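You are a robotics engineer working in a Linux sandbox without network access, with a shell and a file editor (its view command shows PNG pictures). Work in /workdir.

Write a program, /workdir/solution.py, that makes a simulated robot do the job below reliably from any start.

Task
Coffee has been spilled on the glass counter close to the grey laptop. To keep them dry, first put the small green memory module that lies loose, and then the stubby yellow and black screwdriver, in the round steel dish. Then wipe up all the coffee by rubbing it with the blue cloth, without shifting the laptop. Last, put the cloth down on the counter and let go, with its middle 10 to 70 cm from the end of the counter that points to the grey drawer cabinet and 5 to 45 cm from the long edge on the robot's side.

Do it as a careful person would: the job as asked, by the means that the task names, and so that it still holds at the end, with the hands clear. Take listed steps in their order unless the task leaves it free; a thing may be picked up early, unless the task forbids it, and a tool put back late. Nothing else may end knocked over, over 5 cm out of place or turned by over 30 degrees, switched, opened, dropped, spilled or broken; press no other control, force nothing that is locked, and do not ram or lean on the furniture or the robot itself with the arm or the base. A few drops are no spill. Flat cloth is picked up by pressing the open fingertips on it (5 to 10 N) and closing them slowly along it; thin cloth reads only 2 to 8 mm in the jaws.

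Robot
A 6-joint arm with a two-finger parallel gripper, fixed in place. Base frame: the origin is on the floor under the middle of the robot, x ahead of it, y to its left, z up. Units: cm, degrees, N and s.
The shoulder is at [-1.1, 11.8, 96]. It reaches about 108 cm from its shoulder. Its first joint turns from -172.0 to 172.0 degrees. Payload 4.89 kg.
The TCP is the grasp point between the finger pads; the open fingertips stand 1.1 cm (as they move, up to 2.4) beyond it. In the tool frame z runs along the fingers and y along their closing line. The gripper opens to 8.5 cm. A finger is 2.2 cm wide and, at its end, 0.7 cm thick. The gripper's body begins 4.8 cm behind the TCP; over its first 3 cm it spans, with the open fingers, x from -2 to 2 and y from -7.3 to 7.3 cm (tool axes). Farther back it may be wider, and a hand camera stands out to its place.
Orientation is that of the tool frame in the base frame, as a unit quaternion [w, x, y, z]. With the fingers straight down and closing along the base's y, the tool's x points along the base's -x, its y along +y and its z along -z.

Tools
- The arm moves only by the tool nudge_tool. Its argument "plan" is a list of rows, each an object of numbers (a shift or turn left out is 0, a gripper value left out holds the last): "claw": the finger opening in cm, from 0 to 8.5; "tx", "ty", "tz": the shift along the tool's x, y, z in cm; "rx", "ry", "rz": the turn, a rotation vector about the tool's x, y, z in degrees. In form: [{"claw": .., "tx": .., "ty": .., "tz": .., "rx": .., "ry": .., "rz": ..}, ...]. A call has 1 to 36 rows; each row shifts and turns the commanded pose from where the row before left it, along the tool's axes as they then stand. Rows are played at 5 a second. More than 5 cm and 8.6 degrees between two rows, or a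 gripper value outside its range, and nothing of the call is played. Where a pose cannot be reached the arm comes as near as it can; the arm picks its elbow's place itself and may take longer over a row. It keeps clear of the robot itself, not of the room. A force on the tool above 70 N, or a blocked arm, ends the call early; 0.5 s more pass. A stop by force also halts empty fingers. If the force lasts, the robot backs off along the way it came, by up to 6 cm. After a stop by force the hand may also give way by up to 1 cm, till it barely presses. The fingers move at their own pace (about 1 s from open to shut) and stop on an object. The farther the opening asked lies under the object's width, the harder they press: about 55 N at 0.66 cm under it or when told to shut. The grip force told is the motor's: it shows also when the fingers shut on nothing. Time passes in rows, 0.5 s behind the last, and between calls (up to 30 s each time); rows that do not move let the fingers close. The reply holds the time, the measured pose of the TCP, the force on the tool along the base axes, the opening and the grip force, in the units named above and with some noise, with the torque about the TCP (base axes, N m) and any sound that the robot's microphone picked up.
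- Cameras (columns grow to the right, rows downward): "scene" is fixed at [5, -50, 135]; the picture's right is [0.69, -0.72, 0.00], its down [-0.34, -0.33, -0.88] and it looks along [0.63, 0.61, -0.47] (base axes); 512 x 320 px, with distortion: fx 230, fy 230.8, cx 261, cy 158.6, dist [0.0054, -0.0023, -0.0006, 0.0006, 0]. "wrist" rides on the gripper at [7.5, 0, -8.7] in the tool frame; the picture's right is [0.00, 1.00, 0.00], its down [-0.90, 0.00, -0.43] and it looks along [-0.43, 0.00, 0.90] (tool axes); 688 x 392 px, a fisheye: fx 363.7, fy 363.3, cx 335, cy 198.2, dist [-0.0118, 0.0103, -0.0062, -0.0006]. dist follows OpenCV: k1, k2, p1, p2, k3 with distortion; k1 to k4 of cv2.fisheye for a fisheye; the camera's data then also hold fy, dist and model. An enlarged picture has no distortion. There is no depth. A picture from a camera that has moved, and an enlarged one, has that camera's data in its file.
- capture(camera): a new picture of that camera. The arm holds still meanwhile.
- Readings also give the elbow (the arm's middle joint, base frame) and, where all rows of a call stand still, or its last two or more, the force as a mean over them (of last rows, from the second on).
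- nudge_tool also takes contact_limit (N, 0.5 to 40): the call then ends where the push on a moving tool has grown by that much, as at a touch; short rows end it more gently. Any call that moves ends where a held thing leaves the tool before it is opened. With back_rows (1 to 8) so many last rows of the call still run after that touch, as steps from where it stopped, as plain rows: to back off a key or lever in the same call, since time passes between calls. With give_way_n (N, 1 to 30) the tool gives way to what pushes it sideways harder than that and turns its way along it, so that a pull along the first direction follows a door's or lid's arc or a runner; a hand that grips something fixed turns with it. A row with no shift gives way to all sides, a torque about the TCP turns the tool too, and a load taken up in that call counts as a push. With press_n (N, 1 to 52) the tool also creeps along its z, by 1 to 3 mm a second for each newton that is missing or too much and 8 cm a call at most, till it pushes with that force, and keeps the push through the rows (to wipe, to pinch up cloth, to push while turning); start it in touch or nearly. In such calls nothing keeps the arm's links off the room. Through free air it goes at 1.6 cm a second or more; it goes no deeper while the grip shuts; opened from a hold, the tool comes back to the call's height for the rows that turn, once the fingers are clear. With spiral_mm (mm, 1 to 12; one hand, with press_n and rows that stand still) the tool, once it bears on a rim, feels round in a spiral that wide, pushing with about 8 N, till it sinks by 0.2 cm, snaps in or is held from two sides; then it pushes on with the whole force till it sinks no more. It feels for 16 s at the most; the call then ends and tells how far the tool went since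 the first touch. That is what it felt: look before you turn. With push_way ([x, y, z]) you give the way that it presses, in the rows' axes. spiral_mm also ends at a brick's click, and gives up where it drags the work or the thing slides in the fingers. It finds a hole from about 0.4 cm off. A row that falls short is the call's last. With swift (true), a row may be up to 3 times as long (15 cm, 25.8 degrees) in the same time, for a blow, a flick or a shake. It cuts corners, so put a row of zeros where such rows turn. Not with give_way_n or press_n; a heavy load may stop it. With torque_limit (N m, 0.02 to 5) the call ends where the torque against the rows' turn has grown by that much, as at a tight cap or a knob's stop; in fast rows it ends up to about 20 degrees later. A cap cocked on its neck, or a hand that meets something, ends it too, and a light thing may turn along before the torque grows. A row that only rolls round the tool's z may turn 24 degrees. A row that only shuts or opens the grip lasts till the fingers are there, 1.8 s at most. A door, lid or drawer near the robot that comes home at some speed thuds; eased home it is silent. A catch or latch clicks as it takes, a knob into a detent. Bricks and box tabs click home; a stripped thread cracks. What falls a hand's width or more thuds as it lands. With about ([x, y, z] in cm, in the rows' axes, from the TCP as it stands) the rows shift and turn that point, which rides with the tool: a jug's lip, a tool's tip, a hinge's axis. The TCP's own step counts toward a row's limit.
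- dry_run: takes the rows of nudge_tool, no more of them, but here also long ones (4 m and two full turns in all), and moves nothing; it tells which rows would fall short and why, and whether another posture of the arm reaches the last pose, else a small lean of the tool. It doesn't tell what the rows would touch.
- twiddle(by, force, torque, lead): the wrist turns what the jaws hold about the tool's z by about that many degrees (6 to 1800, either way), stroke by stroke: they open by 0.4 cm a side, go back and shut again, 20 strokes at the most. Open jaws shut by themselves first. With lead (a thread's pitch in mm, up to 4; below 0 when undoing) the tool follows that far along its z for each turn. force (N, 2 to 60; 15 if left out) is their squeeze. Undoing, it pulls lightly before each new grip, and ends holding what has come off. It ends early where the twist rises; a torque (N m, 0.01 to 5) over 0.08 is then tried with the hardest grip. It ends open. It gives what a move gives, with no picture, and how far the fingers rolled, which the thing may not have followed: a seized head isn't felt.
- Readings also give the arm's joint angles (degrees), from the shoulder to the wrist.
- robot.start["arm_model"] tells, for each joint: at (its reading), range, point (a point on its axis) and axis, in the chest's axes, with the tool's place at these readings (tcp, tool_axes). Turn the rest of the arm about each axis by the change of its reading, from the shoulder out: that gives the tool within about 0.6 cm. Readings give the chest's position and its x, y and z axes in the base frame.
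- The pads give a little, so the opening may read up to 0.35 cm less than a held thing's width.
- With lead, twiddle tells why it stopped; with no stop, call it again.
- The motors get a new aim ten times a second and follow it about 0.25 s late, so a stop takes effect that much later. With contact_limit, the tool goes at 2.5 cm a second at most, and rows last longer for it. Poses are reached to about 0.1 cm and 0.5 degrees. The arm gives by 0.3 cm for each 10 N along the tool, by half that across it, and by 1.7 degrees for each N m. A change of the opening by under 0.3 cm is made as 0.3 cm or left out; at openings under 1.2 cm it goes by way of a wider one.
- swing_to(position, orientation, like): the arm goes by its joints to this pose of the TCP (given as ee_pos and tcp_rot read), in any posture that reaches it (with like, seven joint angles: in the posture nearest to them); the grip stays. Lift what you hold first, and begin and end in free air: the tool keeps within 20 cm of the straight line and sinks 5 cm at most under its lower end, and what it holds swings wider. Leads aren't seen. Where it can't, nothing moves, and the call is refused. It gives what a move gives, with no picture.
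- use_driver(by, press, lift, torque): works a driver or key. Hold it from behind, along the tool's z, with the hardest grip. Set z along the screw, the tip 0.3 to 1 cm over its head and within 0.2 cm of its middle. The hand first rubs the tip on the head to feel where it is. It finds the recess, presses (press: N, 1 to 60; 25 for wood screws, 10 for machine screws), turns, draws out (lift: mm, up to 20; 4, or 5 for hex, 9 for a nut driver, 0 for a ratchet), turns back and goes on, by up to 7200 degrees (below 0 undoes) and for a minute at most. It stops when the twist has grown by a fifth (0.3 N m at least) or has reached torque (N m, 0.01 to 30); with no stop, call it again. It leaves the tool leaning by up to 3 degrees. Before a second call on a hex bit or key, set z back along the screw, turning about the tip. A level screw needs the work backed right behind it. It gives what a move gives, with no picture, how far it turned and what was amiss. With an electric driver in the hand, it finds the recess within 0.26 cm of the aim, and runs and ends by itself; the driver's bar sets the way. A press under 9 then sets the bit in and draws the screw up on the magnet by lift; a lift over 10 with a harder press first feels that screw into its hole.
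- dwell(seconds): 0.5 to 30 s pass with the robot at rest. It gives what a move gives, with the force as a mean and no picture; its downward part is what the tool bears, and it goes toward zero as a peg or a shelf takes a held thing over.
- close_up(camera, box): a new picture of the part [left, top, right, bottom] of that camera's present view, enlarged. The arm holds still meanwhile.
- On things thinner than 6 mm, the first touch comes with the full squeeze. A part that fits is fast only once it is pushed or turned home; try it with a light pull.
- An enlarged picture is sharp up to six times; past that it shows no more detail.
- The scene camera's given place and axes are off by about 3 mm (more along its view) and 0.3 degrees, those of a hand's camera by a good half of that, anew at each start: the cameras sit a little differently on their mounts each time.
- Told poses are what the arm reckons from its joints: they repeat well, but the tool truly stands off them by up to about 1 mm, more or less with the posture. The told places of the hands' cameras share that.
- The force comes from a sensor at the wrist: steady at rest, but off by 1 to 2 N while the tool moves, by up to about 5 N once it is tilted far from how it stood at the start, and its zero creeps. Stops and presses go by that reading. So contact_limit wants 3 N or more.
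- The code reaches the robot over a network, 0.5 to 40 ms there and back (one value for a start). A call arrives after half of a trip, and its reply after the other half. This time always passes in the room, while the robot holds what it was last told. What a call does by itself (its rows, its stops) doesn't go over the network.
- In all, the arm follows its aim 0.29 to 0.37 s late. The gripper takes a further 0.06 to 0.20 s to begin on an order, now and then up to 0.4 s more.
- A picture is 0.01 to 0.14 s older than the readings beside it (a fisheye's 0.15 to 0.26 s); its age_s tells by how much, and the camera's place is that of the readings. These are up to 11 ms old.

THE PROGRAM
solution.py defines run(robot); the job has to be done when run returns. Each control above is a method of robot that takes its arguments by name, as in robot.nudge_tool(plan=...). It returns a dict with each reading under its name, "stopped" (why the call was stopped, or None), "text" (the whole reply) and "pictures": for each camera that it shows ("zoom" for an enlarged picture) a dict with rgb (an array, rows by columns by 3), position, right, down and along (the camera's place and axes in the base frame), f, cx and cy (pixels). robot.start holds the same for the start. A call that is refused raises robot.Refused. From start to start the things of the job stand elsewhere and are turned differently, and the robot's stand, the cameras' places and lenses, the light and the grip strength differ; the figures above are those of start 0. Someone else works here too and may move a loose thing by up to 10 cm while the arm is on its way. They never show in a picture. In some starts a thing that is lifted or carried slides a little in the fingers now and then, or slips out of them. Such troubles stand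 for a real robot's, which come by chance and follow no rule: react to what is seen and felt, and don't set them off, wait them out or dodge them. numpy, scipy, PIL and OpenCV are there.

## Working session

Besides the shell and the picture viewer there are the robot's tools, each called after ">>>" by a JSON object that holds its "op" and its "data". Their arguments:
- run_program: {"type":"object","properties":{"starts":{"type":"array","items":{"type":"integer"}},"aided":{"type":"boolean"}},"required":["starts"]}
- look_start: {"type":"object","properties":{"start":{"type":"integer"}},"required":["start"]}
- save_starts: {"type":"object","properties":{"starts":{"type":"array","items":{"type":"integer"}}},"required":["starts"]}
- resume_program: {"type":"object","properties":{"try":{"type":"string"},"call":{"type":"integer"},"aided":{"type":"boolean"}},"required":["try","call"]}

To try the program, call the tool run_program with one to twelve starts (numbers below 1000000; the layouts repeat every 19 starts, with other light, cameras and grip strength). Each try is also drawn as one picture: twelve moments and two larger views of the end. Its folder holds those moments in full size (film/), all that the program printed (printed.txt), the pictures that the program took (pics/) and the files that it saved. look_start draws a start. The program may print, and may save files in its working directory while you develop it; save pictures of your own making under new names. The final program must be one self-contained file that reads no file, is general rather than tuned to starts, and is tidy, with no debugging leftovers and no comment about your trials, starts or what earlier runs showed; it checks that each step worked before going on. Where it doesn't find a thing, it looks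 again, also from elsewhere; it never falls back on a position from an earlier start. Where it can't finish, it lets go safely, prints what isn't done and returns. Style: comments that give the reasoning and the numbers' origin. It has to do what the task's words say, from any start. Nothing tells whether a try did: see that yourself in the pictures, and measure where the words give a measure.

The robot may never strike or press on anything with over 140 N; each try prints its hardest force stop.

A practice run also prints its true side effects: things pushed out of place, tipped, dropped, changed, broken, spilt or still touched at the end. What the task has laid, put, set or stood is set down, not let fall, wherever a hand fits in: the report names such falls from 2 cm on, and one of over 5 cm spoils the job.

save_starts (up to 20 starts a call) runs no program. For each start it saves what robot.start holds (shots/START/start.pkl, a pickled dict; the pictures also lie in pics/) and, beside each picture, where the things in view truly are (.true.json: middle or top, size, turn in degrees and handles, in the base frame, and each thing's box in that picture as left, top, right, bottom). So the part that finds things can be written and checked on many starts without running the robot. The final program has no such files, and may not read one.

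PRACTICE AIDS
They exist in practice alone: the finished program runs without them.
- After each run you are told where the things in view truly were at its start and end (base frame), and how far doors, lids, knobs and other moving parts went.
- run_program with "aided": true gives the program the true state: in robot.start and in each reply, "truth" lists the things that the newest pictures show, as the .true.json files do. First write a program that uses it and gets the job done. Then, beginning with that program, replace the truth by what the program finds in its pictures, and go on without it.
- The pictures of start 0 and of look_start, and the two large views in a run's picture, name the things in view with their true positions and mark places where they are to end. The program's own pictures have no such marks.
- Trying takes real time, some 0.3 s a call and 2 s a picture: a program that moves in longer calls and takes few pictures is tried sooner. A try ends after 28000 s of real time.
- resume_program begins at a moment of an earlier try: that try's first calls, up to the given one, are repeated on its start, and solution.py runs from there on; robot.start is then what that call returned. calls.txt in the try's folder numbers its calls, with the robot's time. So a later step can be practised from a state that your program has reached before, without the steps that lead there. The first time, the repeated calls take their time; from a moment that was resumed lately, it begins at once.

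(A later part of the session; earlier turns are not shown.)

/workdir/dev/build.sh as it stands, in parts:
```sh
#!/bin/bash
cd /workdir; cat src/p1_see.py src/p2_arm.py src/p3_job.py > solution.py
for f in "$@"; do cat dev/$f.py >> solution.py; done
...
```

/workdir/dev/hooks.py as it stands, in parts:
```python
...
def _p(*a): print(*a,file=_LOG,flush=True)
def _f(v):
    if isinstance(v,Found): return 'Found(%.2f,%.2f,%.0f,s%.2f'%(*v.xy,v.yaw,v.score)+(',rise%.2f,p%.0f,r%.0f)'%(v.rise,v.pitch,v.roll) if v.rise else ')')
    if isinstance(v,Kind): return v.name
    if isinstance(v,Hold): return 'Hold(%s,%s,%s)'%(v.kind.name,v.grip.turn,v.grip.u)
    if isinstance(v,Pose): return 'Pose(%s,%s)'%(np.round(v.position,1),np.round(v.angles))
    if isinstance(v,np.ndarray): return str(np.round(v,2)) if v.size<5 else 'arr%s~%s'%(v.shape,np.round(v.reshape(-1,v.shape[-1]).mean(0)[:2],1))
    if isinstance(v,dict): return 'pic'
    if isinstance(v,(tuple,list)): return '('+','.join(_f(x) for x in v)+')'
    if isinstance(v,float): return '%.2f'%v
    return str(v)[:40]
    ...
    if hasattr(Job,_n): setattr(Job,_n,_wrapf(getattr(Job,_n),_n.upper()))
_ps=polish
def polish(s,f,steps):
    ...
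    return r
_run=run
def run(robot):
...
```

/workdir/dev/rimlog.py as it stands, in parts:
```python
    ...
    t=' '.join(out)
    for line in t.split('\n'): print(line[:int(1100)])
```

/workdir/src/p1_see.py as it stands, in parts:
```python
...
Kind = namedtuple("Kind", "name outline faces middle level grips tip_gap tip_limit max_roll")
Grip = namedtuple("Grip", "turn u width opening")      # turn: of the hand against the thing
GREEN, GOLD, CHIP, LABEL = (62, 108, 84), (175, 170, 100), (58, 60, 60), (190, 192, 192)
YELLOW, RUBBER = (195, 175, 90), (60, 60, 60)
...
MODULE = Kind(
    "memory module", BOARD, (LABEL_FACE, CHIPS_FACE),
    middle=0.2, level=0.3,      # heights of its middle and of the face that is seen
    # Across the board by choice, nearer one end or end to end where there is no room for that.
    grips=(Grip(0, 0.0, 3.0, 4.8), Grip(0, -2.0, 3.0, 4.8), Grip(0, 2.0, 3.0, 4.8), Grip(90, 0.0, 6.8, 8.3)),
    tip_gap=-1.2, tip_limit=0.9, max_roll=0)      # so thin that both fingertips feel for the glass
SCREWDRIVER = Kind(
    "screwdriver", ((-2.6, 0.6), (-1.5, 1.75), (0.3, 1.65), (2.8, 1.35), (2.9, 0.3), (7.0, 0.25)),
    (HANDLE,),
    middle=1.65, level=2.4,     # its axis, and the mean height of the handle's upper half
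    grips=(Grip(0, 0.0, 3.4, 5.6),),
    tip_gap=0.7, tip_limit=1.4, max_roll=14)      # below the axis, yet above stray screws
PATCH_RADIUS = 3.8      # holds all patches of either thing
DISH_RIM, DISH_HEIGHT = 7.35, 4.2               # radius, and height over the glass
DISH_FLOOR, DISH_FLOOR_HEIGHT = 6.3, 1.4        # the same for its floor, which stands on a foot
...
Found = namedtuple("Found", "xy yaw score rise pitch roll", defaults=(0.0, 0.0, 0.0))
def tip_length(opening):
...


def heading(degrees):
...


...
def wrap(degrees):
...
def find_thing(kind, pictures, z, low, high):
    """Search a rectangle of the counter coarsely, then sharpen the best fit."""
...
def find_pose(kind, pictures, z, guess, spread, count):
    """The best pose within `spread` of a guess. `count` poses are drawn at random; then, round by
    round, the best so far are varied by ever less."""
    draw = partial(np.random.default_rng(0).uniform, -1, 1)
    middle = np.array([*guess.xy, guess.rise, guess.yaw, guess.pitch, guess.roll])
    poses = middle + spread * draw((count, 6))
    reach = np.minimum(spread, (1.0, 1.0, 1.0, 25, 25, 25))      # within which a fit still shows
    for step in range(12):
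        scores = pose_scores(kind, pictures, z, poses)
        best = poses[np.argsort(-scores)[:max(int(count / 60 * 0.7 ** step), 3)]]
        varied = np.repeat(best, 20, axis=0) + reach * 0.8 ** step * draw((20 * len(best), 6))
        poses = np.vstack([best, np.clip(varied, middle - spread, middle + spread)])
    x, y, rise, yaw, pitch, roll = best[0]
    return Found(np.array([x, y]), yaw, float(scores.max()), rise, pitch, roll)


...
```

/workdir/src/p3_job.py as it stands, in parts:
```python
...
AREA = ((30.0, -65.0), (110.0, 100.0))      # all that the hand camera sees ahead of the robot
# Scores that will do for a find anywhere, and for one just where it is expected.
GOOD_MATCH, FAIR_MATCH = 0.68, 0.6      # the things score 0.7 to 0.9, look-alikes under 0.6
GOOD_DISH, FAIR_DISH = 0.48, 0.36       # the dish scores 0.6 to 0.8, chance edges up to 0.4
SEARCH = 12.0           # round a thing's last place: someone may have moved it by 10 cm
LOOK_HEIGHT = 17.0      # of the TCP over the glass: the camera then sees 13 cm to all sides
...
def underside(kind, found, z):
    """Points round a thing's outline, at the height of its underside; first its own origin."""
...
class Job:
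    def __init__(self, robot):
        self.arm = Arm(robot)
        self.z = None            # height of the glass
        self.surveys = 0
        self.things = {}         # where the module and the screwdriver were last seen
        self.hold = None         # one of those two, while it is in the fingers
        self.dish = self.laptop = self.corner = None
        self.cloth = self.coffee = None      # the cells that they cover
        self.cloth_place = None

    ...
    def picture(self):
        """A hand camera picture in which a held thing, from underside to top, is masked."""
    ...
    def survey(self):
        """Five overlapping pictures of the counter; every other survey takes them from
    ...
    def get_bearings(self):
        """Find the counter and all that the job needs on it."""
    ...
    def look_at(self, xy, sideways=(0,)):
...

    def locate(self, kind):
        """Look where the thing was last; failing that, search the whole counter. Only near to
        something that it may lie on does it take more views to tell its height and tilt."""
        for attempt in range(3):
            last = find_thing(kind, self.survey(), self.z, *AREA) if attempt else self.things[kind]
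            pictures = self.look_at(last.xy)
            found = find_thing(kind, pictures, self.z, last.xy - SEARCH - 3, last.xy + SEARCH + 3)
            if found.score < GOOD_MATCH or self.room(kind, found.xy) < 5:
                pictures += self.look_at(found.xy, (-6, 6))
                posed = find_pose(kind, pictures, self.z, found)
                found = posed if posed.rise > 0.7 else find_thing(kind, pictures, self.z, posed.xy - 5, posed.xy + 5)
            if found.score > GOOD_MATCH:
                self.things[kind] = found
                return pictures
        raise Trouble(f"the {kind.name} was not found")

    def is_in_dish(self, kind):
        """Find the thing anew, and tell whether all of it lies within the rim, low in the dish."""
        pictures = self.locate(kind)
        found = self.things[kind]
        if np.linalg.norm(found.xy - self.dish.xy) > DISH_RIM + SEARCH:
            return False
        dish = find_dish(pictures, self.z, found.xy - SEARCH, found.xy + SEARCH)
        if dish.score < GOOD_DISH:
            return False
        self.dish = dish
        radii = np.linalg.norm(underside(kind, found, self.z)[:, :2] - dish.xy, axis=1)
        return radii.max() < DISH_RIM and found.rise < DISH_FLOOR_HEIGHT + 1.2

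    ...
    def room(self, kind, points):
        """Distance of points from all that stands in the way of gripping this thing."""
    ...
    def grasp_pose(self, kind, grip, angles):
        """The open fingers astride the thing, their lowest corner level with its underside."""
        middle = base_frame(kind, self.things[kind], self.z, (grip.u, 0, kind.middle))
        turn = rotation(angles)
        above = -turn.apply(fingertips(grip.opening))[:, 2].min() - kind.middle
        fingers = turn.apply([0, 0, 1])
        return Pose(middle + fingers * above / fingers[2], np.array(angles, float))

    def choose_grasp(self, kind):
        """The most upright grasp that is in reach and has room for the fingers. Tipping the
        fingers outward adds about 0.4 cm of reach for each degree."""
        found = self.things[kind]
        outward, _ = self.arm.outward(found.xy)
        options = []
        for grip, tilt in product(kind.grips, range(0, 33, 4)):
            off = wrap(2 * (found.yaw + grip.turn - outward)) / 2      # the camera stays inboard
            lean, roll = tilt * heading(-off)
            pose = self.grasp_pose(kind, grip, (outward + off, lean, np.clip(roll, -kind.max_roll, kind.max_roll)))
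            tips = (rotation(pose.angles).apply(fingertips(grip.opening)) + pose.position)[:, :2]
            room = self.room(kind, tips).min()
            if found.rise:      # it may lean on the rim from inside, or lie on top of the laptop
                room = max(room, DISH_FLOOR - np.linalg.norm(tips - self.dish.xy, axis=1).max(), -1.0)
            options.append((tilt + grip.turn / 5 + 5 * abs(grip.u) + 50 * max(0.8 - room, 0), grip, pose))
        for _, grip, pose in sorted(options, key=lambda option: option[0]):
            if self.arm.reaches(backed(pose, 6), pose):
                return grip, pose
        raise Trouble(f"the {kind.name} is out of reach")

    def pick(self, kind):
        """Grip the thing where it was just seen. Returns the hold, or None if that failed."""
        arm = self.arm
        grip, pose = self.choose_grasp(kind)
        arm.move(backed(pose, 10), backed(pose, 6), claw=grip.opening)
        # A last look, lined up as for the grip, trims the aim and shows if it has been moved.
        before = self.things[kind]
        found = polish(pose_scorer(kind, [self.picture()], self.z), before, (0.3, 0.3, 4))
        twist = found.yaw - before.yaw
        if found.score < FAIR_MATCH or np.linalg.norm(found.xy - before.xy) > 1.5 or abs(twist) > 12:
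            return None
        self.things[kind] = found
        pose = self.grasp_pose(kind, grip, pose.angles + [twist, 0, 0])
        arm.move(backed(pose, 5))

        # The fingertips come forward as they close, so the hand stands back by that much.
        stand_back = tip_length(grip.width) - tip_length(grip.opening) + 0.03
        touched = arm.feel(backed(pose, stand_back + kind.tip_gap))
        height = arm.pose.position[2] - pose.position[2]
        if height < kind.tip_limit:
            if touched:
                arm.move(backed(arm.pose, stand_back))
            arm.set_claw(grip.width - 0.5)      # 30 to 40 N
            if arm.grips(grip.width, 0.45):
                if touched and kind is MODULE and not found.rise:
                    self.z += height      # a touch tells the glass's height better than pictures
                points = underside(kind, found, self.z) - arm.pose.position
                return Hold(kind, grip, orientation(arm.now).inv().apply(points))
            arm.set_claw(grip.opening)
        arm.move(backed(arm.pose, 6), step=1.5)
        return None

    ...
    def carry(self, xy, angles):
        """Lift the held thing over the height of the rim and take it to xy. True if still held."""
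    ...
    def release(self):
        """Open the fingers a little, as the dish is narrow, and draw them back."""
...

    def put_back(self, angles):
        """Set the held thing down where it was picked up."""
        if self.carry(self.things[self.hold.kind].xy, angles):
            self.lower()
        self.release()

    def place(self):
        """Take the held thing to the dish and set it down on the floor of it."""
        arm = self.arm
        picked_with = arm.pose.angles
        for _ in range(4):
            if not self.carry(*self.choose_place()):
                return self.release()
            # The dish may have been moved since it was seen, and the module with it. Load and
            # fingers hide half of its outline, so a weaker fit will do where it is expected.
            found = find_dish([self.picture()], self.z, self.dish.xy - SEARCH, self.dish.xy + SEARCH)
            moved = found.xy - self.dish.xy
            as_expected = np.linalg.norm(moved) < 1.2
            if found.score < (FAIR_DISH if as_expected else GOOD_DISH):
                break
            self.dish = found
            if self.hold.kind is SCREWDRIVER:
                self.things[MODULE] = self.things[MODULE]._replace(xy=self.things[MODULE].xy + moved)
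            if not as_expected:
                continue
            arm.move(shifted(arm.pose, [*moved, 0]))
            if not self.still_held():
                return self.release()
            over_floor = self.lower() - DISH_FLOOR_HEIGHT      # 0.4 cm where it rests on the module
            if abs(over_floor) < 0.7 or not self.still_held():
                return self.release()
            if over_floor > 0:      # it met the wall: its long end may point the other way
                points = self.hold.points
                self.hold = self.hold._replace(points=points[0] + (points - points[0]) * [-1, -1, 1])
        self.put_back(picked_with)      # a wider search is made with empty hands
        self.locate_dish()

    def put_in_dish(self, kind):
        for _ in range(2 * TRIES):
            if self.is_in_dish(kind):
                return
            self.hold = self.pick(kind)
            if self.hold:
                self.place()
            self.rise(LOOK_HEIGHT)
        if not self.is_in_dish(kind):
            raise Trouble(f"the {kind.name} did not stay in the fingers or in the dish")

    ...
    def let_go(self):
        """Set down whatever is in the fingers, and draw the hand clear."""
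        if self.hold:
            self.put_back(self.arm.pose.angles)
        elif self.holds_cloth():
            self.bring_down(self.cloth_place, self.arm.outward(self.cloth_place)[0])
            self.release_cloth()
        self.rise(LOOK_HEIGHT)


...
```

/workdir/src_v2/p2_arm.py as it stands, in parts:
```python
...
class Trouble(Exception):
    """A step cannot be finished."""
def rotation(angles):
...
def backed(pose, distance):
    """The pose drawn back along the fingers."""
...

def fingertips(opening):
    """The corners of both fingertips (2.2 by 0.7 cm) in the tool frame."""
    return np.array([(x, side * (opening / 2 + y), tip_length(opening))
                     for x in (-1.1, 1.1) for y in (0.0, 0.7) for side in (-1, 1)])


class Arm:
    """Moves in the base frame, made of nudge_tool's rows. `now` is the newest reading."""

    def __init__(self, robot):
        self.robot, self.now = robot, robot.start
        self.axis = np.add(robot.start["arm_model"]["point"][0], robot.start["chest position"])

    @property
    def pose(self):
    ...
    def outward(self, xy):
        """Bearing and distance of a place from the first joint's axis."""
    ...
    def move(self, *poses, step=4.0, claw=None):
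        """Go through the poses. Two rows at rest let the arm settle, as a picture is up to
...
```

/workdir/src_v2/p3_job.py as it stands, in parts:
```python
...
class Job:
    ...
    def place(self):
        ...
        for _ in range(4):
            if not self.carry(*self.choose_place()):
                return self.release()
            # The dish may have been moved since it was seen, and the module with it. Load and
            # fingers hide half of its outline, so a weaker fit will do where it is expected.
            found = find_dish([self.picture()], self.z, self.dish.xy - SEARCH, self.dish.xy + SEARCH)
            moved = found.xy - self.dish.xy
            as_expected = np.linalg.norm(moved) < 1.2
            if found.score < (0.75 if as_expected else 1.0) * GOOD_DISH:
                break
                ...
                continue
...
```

```bash
cd /workdir && python3 - <<'E'
s=open('src/p1_see.py').read()
s=s.replace('''Grip = namedtuple("Grip", "turn u width opening")      # turn: of the hand against the thing
''','''# turn: of the hand against the thing; shift: of the fingers along the sides that they press on.
Grip = namedtuple("Grip", "turn shift width opening")
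''')
old=s[s.index("    # Across the board by choice"):s.index("    tip_gap=-1.2")]
new='''    # Across the board by choice; off its middle or end to end where there is no room for that.
    grips=(*(Grip(0, u, 3.0, 4.8) for u in (0, -2, 2)), *(Grip(90, v, 6.8, 8.3) for v in (0, -1.4, 1.4))),
'''
s=s.replace(old,new)
s=s.replace("    grips=(Grip(0, 0.0, 3.4, 5.6),),\n","    grips=(Grip(0, 0, 3.4, 5.6), Grip(0, 4.5, 0.6, 2.4)),      # by the handle, else by the shaft\n")
s=s.replace('''    middle = np.array([*guess.xy, guess.rise, guess.yaw, guess.pitch, guess.roll])
''','''    middle = np.array([*guess.xy, guess.rise, guess.yaw, guess.pitch, guess.roll])
    spread = np.multiply(spread, (1, 1, 1, 1, 1, kind is MODULE))      # a round handle has no roll
''')
open('src/p1_see.py','w').write(s)

s=open('src/p2_arm.py').read()
old=s[s.index("def fingertips("):s.index("class Arm")]
new='''def fingertips(opening, back=0.0):
    """The corners of both fingers in the tool frame, at their tips or so far back from them.
    A finger is 2.2 by 0.7 cm at its tip, and 2 cm thick where its links begin, 4 cm back."""
    return np.array([(x, side * (opening / 2 + y), tip_length(opening) - back)
                     for x in (-1.1, 1.1) for y in (0.0, 0.7 + 0.3 * back) for side in (-1, 1)])


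'''
s=s.replace(old,new)
open('src/p2_arm.py','w').write(s)

s=open('src/p3_job.py').read()
def rep(old,new):
    global s
    assert old in s, old
    s=s.replace(old,new)
rep(s[s.index('# Scores that will do'):s.index('SEARCH =')],'''GOOD_MATCH = 0.68       # the things score 0.75 to 0.95, look-alikes under 0.6
GOOD_DISH = 0.48        # the dish scores 0.6 to 0.8, chance edges up to 0.4
''')
rep("(FAIR_DISH if as_expected else GOOD_DISH)","(0.75 if as_expected else 1.0) * GOOD_DISH")
rep('''        self.hold = None         # one of those two''','''        self.homes = {}          # where they were first picked up, and with what hand angles
        self.hold = None         # one of those two''')
rep(s[s.index('    def locate(self, kind'):s.index('    def is_in_dish(')],'''    def locate(self, kind):
        """Look where the thing was last; failing that, search the whole counter. Returns the
        pictures that show it. After a slip it may lean on the dish or lie on the laptop: where
        that may be so, two more views tell its height and tilt."""
        for attempt in range(3):
            last = find_thing(kind, self.survey(), self.z, *AREA) if attempt else self.things[kind]
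            pictures = self.look_at(last.xy)
            found = find_thing(kind, pictures, self.z, last.xy - SEARCH - 3, last.xy + SEARCH + 3)
            unseen = found.score < GOOD_MATCH
            if unseen or self.room(kind, found.xy) < 5:
                xy, span, count = (last.xy, 7, 20000) if unseen else (found.xy, 2.5, 4000)
                pictures += self.look_at(xy, (-6, 6))
                found = find_pose(kind, pictures, self.z, Found(xy, 0, 0, rise=2.2), (span, span, 2.6, 180, 60, 50), count)
                if found.rise < 0.7 and abs(found.pitch) < 15:      # twice the error of the fit
                    found = Found(found.xy, found.yaw, found.score)
            if found.score > GOOD_MATCH:
                self.things[kind] = found
                return pictures
        raise Trouble(f"the {kind.name} was not found")

''')
rep("(grip.u, 0, kind.middle))","(*grip.shift * heading(grip.turn), kind.middle))")
rep('''            tips = (rotation(pose.angles).apply(fingertips(grip.opening)) + pose.position)[:, :2]
''','''            tips = np.vstack([fingertips(grip.opening), fingertips(grip.opening, max(DISH_HEIGHT - found.rise, 0))])
            tips = (rotation(pose.angles).apply(tips) + pose.position)[:, :2]
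''')
rep("room = max(room, DISH_FLOOR - np.linalg.norm(tips - self.dish.xy, axis=1).max(), -1.0)","room = max(room, DISH_RIM - np.linalg.norm(tips - self.dish.xy, axis=1).max(), -1.0)")
rep("5 * abs(grip.u)","8 * abs(grip.shift)")
rep(s[s.index("        found = polish("):s.index("        arm.move(backed(pose, 5))\n\n        # The fingertips")],'''        found = find_pose(kind, [self.picture()], self.z, before, (1.5, 1.5, 0, 12, 0, 0), 600)
        if found.score < GOOD_MATCH:
            return None
        self.things[kind] = found
        pose = self.grasp_pose(kind, grip, pose.angles + [found.yaw - before.yaw, 0, 0])
''')
rep('''                points = underside(kind, found, self.z) - arm.pose.position
''','''                self.homes.setdefault(kind, (found.xy, pose.angles))
                points = underside(kind, found, self.z) - arm.pose.position
''')
rep('''    def put_back(self, angles):
        """Set the held thing down where it was picked up."""
        if self.carry(self.things[self.hold.kind].xy, angles):
''','''    def put_back(self):
        """Set the held thing down where it first lay, which is known to be flat and free."""
        if self.carry(*self.homes[self.hold.kind]):
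''')
rep("        picked_with = arm.pose.angles\n","")
rep("self.put_back(picked_with)","self.put_back()")
rep("self.put_back(self.arm.pose.angles)","self.put_back()")
rep('''            if self.hold:
                self.place()
''','''            if self.hold and self.things[kind].rise:
                self.put_back()      # it is held askew, and would drop into the dish at one end
            elif self.hold:
                self.place()
''')
open('src/p3_job.py','w').write(s)
h=open('dev/hooks.py').read()
h=h.replace("v.grip.u)","v.grip.shift)")
h=h[:h.index("_ps=polish")]+h[h.index("_run=run"):]
open('dev/hooks.py','w').write(h)
E
cat > dev/rim.py <<'E'

def _run(robot):
    job=Job(robot); arm=job.arm; job.get_bearings()
    rng=np.random.default_rng(SEED+int(abs(job.dish.xy[0]*100+job.dish.xy[1]*1000)))
    def take(kind):
        for _ in range(4):
            job.is_in_dish(kind); job.hold=job.pick(kind)
            if job.hold: return True
        print(kind.name,'could not be picked for the test')
    for kind,count in ((MODULE,3),(SCREWDRIVER,3)):
        try:
            for k in range(count):
                if not take(kind): break
                # drop it near the rim, then recover; all but the last recovery end before the dish
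                out,_=arm.outward(job.dish.xy)
                side=out+180+rng.uniform(-80,40); r=rng.uniform(5.0,10); yaw=out+rng.uniform(-70,70)
                xy=job.dish.xy+r*heading(side)
                _p('  DROP r%.1f rel%.0f'%(r,wrap(yaw-side+180)))
                job.carry(xy,np.array([yaw,*arm.pose.angles[1:]])); job.release()
                t=arm.now['time']
                if k==count-1: job.put_in_dish(kind)
                else:
                    if not take(kind): break
                    job.put_back()
                _p('  RECOVERED %.0fs'%(arm.now['time']-t))
            job.put_in_dish(kind)
        except Trouble as e:
            print(kind.name,k,'TROUBLE',e); _p('  TROUBLE',e); job.let_go()
SEED=1
E
dev/build.sh hooks rim; sed -i 's/line\[:int(1100)\]/line[:700]/' dev/rimlog.py
```

```text
(no output)
```

>>> {"op": "run_program", "data": {"starts": [2,5,9,16,18,1], "aided": true}}

```text
start 2: the program ran to its end; ended at 844 s after 427 calls; force stops 0; side effects: none; picture: runs/022_start2/film.png
truly, at the start (base frame, cm): eight gigabyte memory module middle [54.8, 29.8, 80.2], turned 124.0 degrees; steel parts dish middle [80.9, -25.0, 82.1], turned 176.0 degrees; stubby screwdriver middle [66.2, 27.8, 81.6], turned -70.0 degrees; cleaning cloth middle [64.2, 48.8, 80.1], its own corners [[52.4, 59.4, 80.1], [53.4, 37.7, 80.2], [75.4, 38.6, 80.1], [74.4, 60.3, 80.2]], 100% lying open; left counter top top [65.0, 51.0, 80.0], turned -90.0 degrees; service cover middle [42.7, -26.3, 82.7], turned -85.0 degrees; base cover middle [50.3, -27.3, 82.7], turned -85.0 degrees; laptop middle [50.4, -27.3, 81.6], turned -85.0 degrees; laptop lid middle [50.3, -27.3, 80.5], turned to -0.0 degrees (shut 0.0,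 open 135.0); tester screwdriver middle [53.7, -51.9, 80.9], turned -177.0 degrees
truly, at the end (base frame, cm): eight gigabyte memory module middle [72.7, -23.8, 83.3], turned -3.0 degrees; steel parts dish middle [80.7, -24.9, 82.1], turned 173.0 degrees; stubby screwdriver middle [78.9, -19.1, 85.6], turned 140.0 degrees; cleaning cloth middle [64.2, 48.8, 80.1], its own corners [[52.4, 59.4, 80.1], [53.4, 37.7, 80.2], [75.4, 38.6, 80.1], [74.4, 60.3, 80.2]], 100% lying open; left counter top top [65.0, 51.0, 80.0], turned -90.0 degrees; rear left corner screw middle [60.0, -10.0, 82.2], turned -82.0 degrees; adapter box middle [73.3, -12.6, 65.5], turned -89.0 degrees; base cover middle [50.3, -27.3, 82.7], turned -85.0 degrees; adapter box middle [74.8, -24.5, 65.5], turned -92.0 degrees; adapter box middle [73.9, -0.2, 65.5], turned -88.0 degrees; laptop lid middle [50.3, -27.3, 80.5], turned to -0.0 degrees (shut 0.0, open 135.0); laptop middle [50.4, -27.3, 81.6], turned -85.0 degrees; adapter box middle [74.9, 11.8, 65.5], turned -93.0 degrees; service cover middle [42.7, -26.3, 82.7], turned -85.0 degrees; drive case box middle [55.7, -10.7, 62.5], turned -89.0 degrees; adapter box middle [70.0, -38.0, 64.0], turned -87.0 degrees
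truly, parts that move: laptop lid turns from 0 (shut) to 135 (open) degrees: -0 at the start, -0 to -0 on the way, -0 at the end; spray bottle trigger turns from 0 (shut) to 20 (open) degrees: -0 at the start, -0 to -0 on the way, -0 at the end; kitchen scale tare button slides from 0 (shut) to 2 (open) mm: -0 at the start, -0 to -0 on the way, -0 at the end; disc tray slides from 0 (shut) to 115 (open) mm: 0 at the start, 0 to 0 on the way, 0 at the end
memory module 2 TROUBLE the memory module was not found
screwdriver could not be picked for the test
screwdriver 0 TROUBLE the screwdriver did not stay in the fingers or in the dish

start 5: the program ran to its end; ended at 633 s after 401 calls; force stops 0; side effects: none; picture: runs/022_start5/film.png
truly, at the start (base frame, cm): eight gigabyte memory module middle [65.3, 30.1, 80.2], turned 43.0 degrees; steel parts dish middle [87.3, -12.1, 82.1], turned -37.0 degrees; stubby screwdriver middle [52.9, 32.5, 81.6], turned -104.0 degrees; cleaning cloth middle [69.2, 53.8, 80.1], its own corners [[57.4, 64.4, 80.1], [58.4, 42.7, 80.2], [80.4, 43.6, 80.1], [79.4, 65.3, 80.2]], 100% lying open; left counter top top [70.0, 56.0, 80.0], turned -90.0 degrees
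truly, at the end (base frame, cm): eight gigabyte memory module middle [86.8, -14.6, 81.6], turned -7.0 degrees; steel parts dish middle [87.3, -12.1, 82.1], turned -36.0 degrees; stubby screwdriver middle [82.0, -12.9, 84.4], turned 135.0 degrees; cleaning cloth middle [69.2, 53.8, 80.1], its own corners [[57.4, 64.4, 80.1], [58.4, 42.7, 80.2], [80.4, 43.6, 80.1], [79.4, 65.3, 80.2]], 100% lying open; left counter top top [70.0, 56.0, 80.0], turned -90.0 degrees; rear left corner screw middle [65.0, -5.0, 82.2], turned -82.0 degrees; rear middle screw middle [63.5, -16.7, 82.2], turned -69.0 degrees; adapter box middle [78.3, -7.6, 65.5], turned -89.0 degrees; base cover middle [55.3, -22.3, 82.7], turned -85.0 degrees; adapter box middle [79.8, -19.5, 65.5], turned -92.0 degrees; adapter box middle [78.9, 4.8, 65.5], turned -88.0 degrees; laptop lid middle [55.3, -22.3, 80.5], turned to -0.0 degrees (shut 0.0, open 135.0); laptop middle [55.4, -22.3, 81.6], turned -85.0 degrees; adapter box middle [79.9, 16.8, 65.5], turned -93.0 degrees; service cover middle [47.7, -21.3, 82.7], turned -85.0 degrees; drive case box middle [60.7, -5.7, 62.5], turned -89.0 degrees
truly, parts that move: laptop lid turns from 0 (shut) to 135 (open) degrees: -0 at the start, -0 to -0 on the way, -0 at the end; kitchen scale tare button slides from 0 (shut) to 2 (open) mm: -0 at the start, -0 to -0 on the way, -0 at the end; eject key slides from 0 (shut) to 1 (open) mm: -0 at the start, -0 to -0 on the way, -0 at the end; disc tray slides from 0 (shut) to 115 (open) mm: 0 at the start, 0 to 0 on the way, 0 at the end
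screwdriver could not be picked for the test
screwdriver 0 TROUBLE the screwdriver did not stay in the fingers or in the dish

start 9: the program ran to its end; ended at 716 s after 427 calls; force stops 0; side effects: none; picture: runs/022_start9/film.png
truly, at the start (base frame, cm): eight gigabyte memory module middle [66.0, 11.5, 80.2], turned -169.0 degrees; steel parts dish middle [80.5, -21.7, 82.1], turned -79.0 degrees; stubby screwdriver middle [52.3, 12.2, 81.6], turned 24.0 degrees; cleaning cloth middle [64.2, 43.8, 80.1], its own corners [[52.4, 54.4, 80.1], [53.4, 32.7, 80.2], [75.4, 33.6, 80.1], [74.4, 55.3, 80.2]], 100% lying open; left counter top top [65.0, 46.0, 80.0], turned -90.0 degrees
truly, at the end (base frame, cm): eight gigabyte memory module middle [80.2, -21.8, 81.6], turned 170.0 degrees; steel parts dish middle [80.7, -19.1, 82.1], turned -108.0 degrees; stubby screwdriver middle [76.7, -12.2, 81.6], turned 29.0 degrees; cleaning cloth middle [64.2, 43.8, 80.1], its own corners [[52.4, 54.4, 80.1], [53.4, 32.7, 80.2], [75.4, 33.6, 80.1], [74.4, 55.3, 80.2]], 100% lying open; rear left corner screw middle [60.0, -15.0, 82.2], turned -82.0 degrees; laptop screw middle [48.1, -12.2, 80.3], turned -55.0 degrees; adapter box middle [73.9, -5.2, 65.5], turned -88.0 degrees; adapter box middle [73.3, -17.6, 65.5], turned -89.0 degrees; adapter box middle [74.9, 6.8, 65.5], turned -93.0 degrees; base cover middle [50.3, -32.3, 82.7], turned -85.0 degrees; laptop lid middle [50.3, -32.3, 80.5], turned to -0.0 degrees (shut 0.0, open 135.0); hub box middle [56.6, -2.2, 62.7], turned -95.0 degrees; adapter box middle [74.8, -29.5, 65.5], turned -92.0 degrees; laptop middle [50.4, -32.3, 81.6], turned -85.0 degrees; drive case box middle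 [55.7, -15.7, 62.5], turned -89.0 degrees; adapter box middle [73.0, 19.0, 65.5], turned -88.0 degrees
truly, parts that move: spray bottle trigger turns from 0 (shut) to 20 (open) degrees: -0 at the start, -0 to -0 on the way, -0 at the end; kitchen scale tare button slides from 0 (shut) to 2 (open) mm: -0 at the start, -0 to -0 on the way, -0 at the end; laptop lid turns from 0 (shut) to 135 (open) degrees: -0 at the start, -0 to -0 on the way, -0 at the end; disc tray slides from 0 (shut) to 115 (open) mm: 0 at the start, 0 to 0 on the way, 0 at the end
screwdriver could not be picked for the test
screwdriver 0 TROUBLE the screwdriver did not stay in the fingers or in the dish

start 16: the program ran to its end; ended at 376 s after 200 calls; force stops 0; side effects: eight gigabyte memory module was let fall 3 cm into its place; picture: runs/022_start16/film.png
truly, at the start (base frame, cm): eight gigabyte memory module middle [86.1, 39.6, 80.2], turned 147.0 degrees; steel parts dish middle [80.4, -7.3, 82.1], turned -180.0 degrees; stubby screwdriver middle [63.8, 17.9, 81.6], turned 110.0 degrees; cleaning cloth middle [69.2, 48.8, 80.1], its own corners [[57.4, 59.5, 80.1], [58.4, 37.7, 80.2], [80.4, 38.6, 80.1], [79.4, 60.3, 80.2]], 100% lying open; left counter top top [70.0, 51.0, 80.0], turned -90.0 degrees; service cover middle [47.7, -26.3, 82.7], turned -85.0 degrees; base cover middle [55.3, -27.3, 82.7], turned -85.0 degrees; laptop middle [55.4, -27.3, 81.6], turned -85.0 degrees; laptop lid middle [55.3, -27.3, 80.5], turned to -0.0 degrees (shut 0.0, open 135.0)
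truly, at the end (base frame, cm): eight gigabyte memory module middle [78.5, 1.8, 81.5], turned -175.0 degrees; steel parts dish middle [80.4, -7.3, 82.1], turned 180.0 degrees; stubby screwdriver middle [80.5, -7.2, 82.3], turned 175.0 degrees; cleaning cloth middle [69.2, 48.8, 80.1], its own corners [[57.4, 59.5, 80.1], [58.4, 37.7, 80.2], [80.4, 38.6, 80.1], [79.4, 60.3, 80.2]], 100% lying open; left counter top top [70.0, 51.0, 80.0], turned -90.0 degrees; rear left corner screw middle [65.0, -9.9, 82.2], turned -82.0 degrees; adapter box middle [78.9, -0.2, 65.5], turned -87.0 degrees; adapter box middle [78.3, -12.6, 65.5], turned -89.0 degrees; laptop screw middle [53.1, -7.2, 80.3], turned -55.0 degrees; adapter box middle [79.9, 11.8, 65.5], turned -93.0 degrees; base cover middle [55.3, -27.3, 82.7], turned -85.0 degrees; adapter box middle [79.8, -24.5, 65.5], turned -92.0 degrees; hub box middle [61.6, 2.8, 62.7], turned -95.0 degrees; adapter box middle [78.0, 24.0, 65.5], turned -88.0 degrees; laptop lid middle [55.3, -27.3, 80.5], turned to -0.0 degrees (shut 0.0, open 135.0); laptop middle [55.4, -27.3, 81.6], turned -85.0 degrees
truly, parts that move: laptop lid turns from 0 (shut) to 135 (open) degrees: -0 at the start, -0 to -0 on the way, -0 at the end; spray bottle trigger turns from 0 (shut) to 20 (open) degrees: -0 at the start, -0 to -0 on the way, -0 at the end; kitchen scale tare button slides from 0 (shut) to 2 (open) mm: -0 at the start, -0 to -0 on the way, -0 at the end
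memory module 0 TROUBLE the memory module was not found

start 18: the program ran to its end; ended at 427 s after 225 calls; force stops 0; side effects: eight gigabyte memory module was let fall 3 cm into its place; picture: runs/022_start18/film.png
truly, at the start (base frame, cm): eight gigabyte memory module middle [61.6, 12.3, 80.2], turned -99.0 degrees; steel parts dish middle [86.8, -4.4, 82.1], turned 179.0 degrees; stubby screwdriver middle [47.1, 14.6, 81.6], turned -143.0 degrees; cleaning cloth middle [64.2, 43.8, 80.1], its own corners [[52.4, 54.5, 80.1], [53.4, 32.7, 80.2], [75.4, 33.6, 80.1], [74.4, 55.3, 80.2]], 100% lying open; left counter top top [65.0, 46.0, 80.0], turned -90.0 degrees
truly, at the end (base frame, cm): eight gigabyte memory module middle [85.9, -1.0, 81.6], turned -164.0 degrees; steel parts dish middle [86.9, -4.3, 82.1], turned 177.0 degrees; stubby screwdriver middle [86.9, -5.7, 82.8], turned 5.0 degrees; cleaning cloth middle [64.2, 43.8, 80.1], its own corners [[52.4, 54.5, 80.1], [53.4, 32.7, 80.2], [75.4, 33.6, 80.1], [74.4, 55.3, 80.2]], 100% lying open; left counter top top [65.0, 46.0, 80.0], turned -90.0 degrees; rear left corner screw middle [60.0, -14.9, 82.2], turned -82.0 degrees; adapter box middle [73.9, -5.2, 65.5], turned -87.0 degrees; adapter box middle [74.9, 6.8, 65.5], turned -93.0 degrees; laptop screw middle [69.7, -26.9, 80.2], turned -30.0 degrees; adapter box middle [73.3, -17.6, 65.5], turned -89.0 degrees; adapter box middle [73.0, 19.0, 65.5], turned -88.0 degrees; hub box middle [56.6, -2.2, 62.7], turned -95.0 degrees; adapter box middle [74.8, -29.5, 65.5], turned -92.0 degrees
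truly, parts that move: laptop lid turns from 0 (shut) to 135 (open) degrees: -0 at the start, -0 to -0 on the way, -0 at the end; spray bottle trigger turns from 0 (shut) to 20 (open) degrees: -0 at the start, -0 to -0 on the way, -0 at the end; kitchen scale tare button slides from 0 (shut) to 2 (open) mm: -0 at the start, -0 to -0 on the way, -0 at the end

start 1: the program ran to its end; ended at 756 s after 411 calls; force stops 0; side effects: none; picture: runs/022_start1/film.png
truly, at the start (base frame, cm): eight gigabyte memory module middle [82.9, 24.2, 80.2], turned 6.0 degrees; steel parts dish middle [88.7, -23.6, 82.1], turned -157.0 degrees; stubby screwdriver middle [54.0, 27.9, 81.6], turned -132.0 degrees; cleaning cloth middle [69.2, 48.8, 80.1], its own corners [[57.4, 59.5, 80.1], [58.4, 37.7, 80.2], [80.4, 38.6, 80.1], [79.4, 60.3, 80.2]], 100% lying open; left counter top top [70.0, 51.0, 80.0], turned -90.0 degrees
truly, at the end (base frame, cm): eight gigabyte memory module middle [91.3, -26.4, 81.6], turned -23.0 degrees; steel parts dish middle [92.0, -23.4, 82.1], turned -162.0 degrees; stubby screwdriver middle [88.1, -20.6, 83.8], turned 77.0 degrees; cleaning cloth middle [69.2, 48.8, 80.1], its own corners [[57.4, 59.5, 80.1], [58.4, 37.7, 80.2], [80.4, 38.6, 80.1], [79.4, 60.3, 80.2]], 100% lying open; left counter top top [70.0, 51.0, 80.0], turned -90.0 degrees; laptop screw middle [74.7, -21.9, 80.2], turned -30.0 degrees; rear left corner screw middle [65.0, -9.9, 82.2], turned -82.0 degrees; rear middle screw middle [63.5, -21.7, 82.2], turned -69.0 degrees; adapter box middle [78.3, -12.6, 65.5], turned -89.0 degrees; adapter box middle [79.8, -24.5, 65.5], turned -92.0 degrees; base cover middle [55.3, -27.3,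 82.7], turned -85.0 degrees; adapter box middle [78.9, -0.2, 65.5], turned -87.0 degrees; laptop lid middle [55.3, -27.3, 80.5], turned to -0.0 degrees (shut 0.0, open 135.0); laptop middle [55.4, -27.3, 81.6], turned -85.0 degrees; disc tray middle [108.0, -45.6, 80.5], slid to 0.0 (shut 0.0, open 11.5); optical drive middle [110.6, -45.0, 80.5], turned -90.0 degrees
truly, parts that move: laptop lid turns from 0 (shut) to 135 (open) degrees: -0 at the start, -0 to -0 on the way, -0 at the end; disc tray slides from 0 (shut) to 115 (open) mm: 0 at the start, 0 to 0 on the way, 0 at the end; kitchen scale tare button slides from 0 (shut) to 2 (open) mm: -0 at the start, -0 to -0 on the way, -0 at the end
screwdriver 2 TROUBLE the screwdriver did not stay in the fingers or in the dish
```

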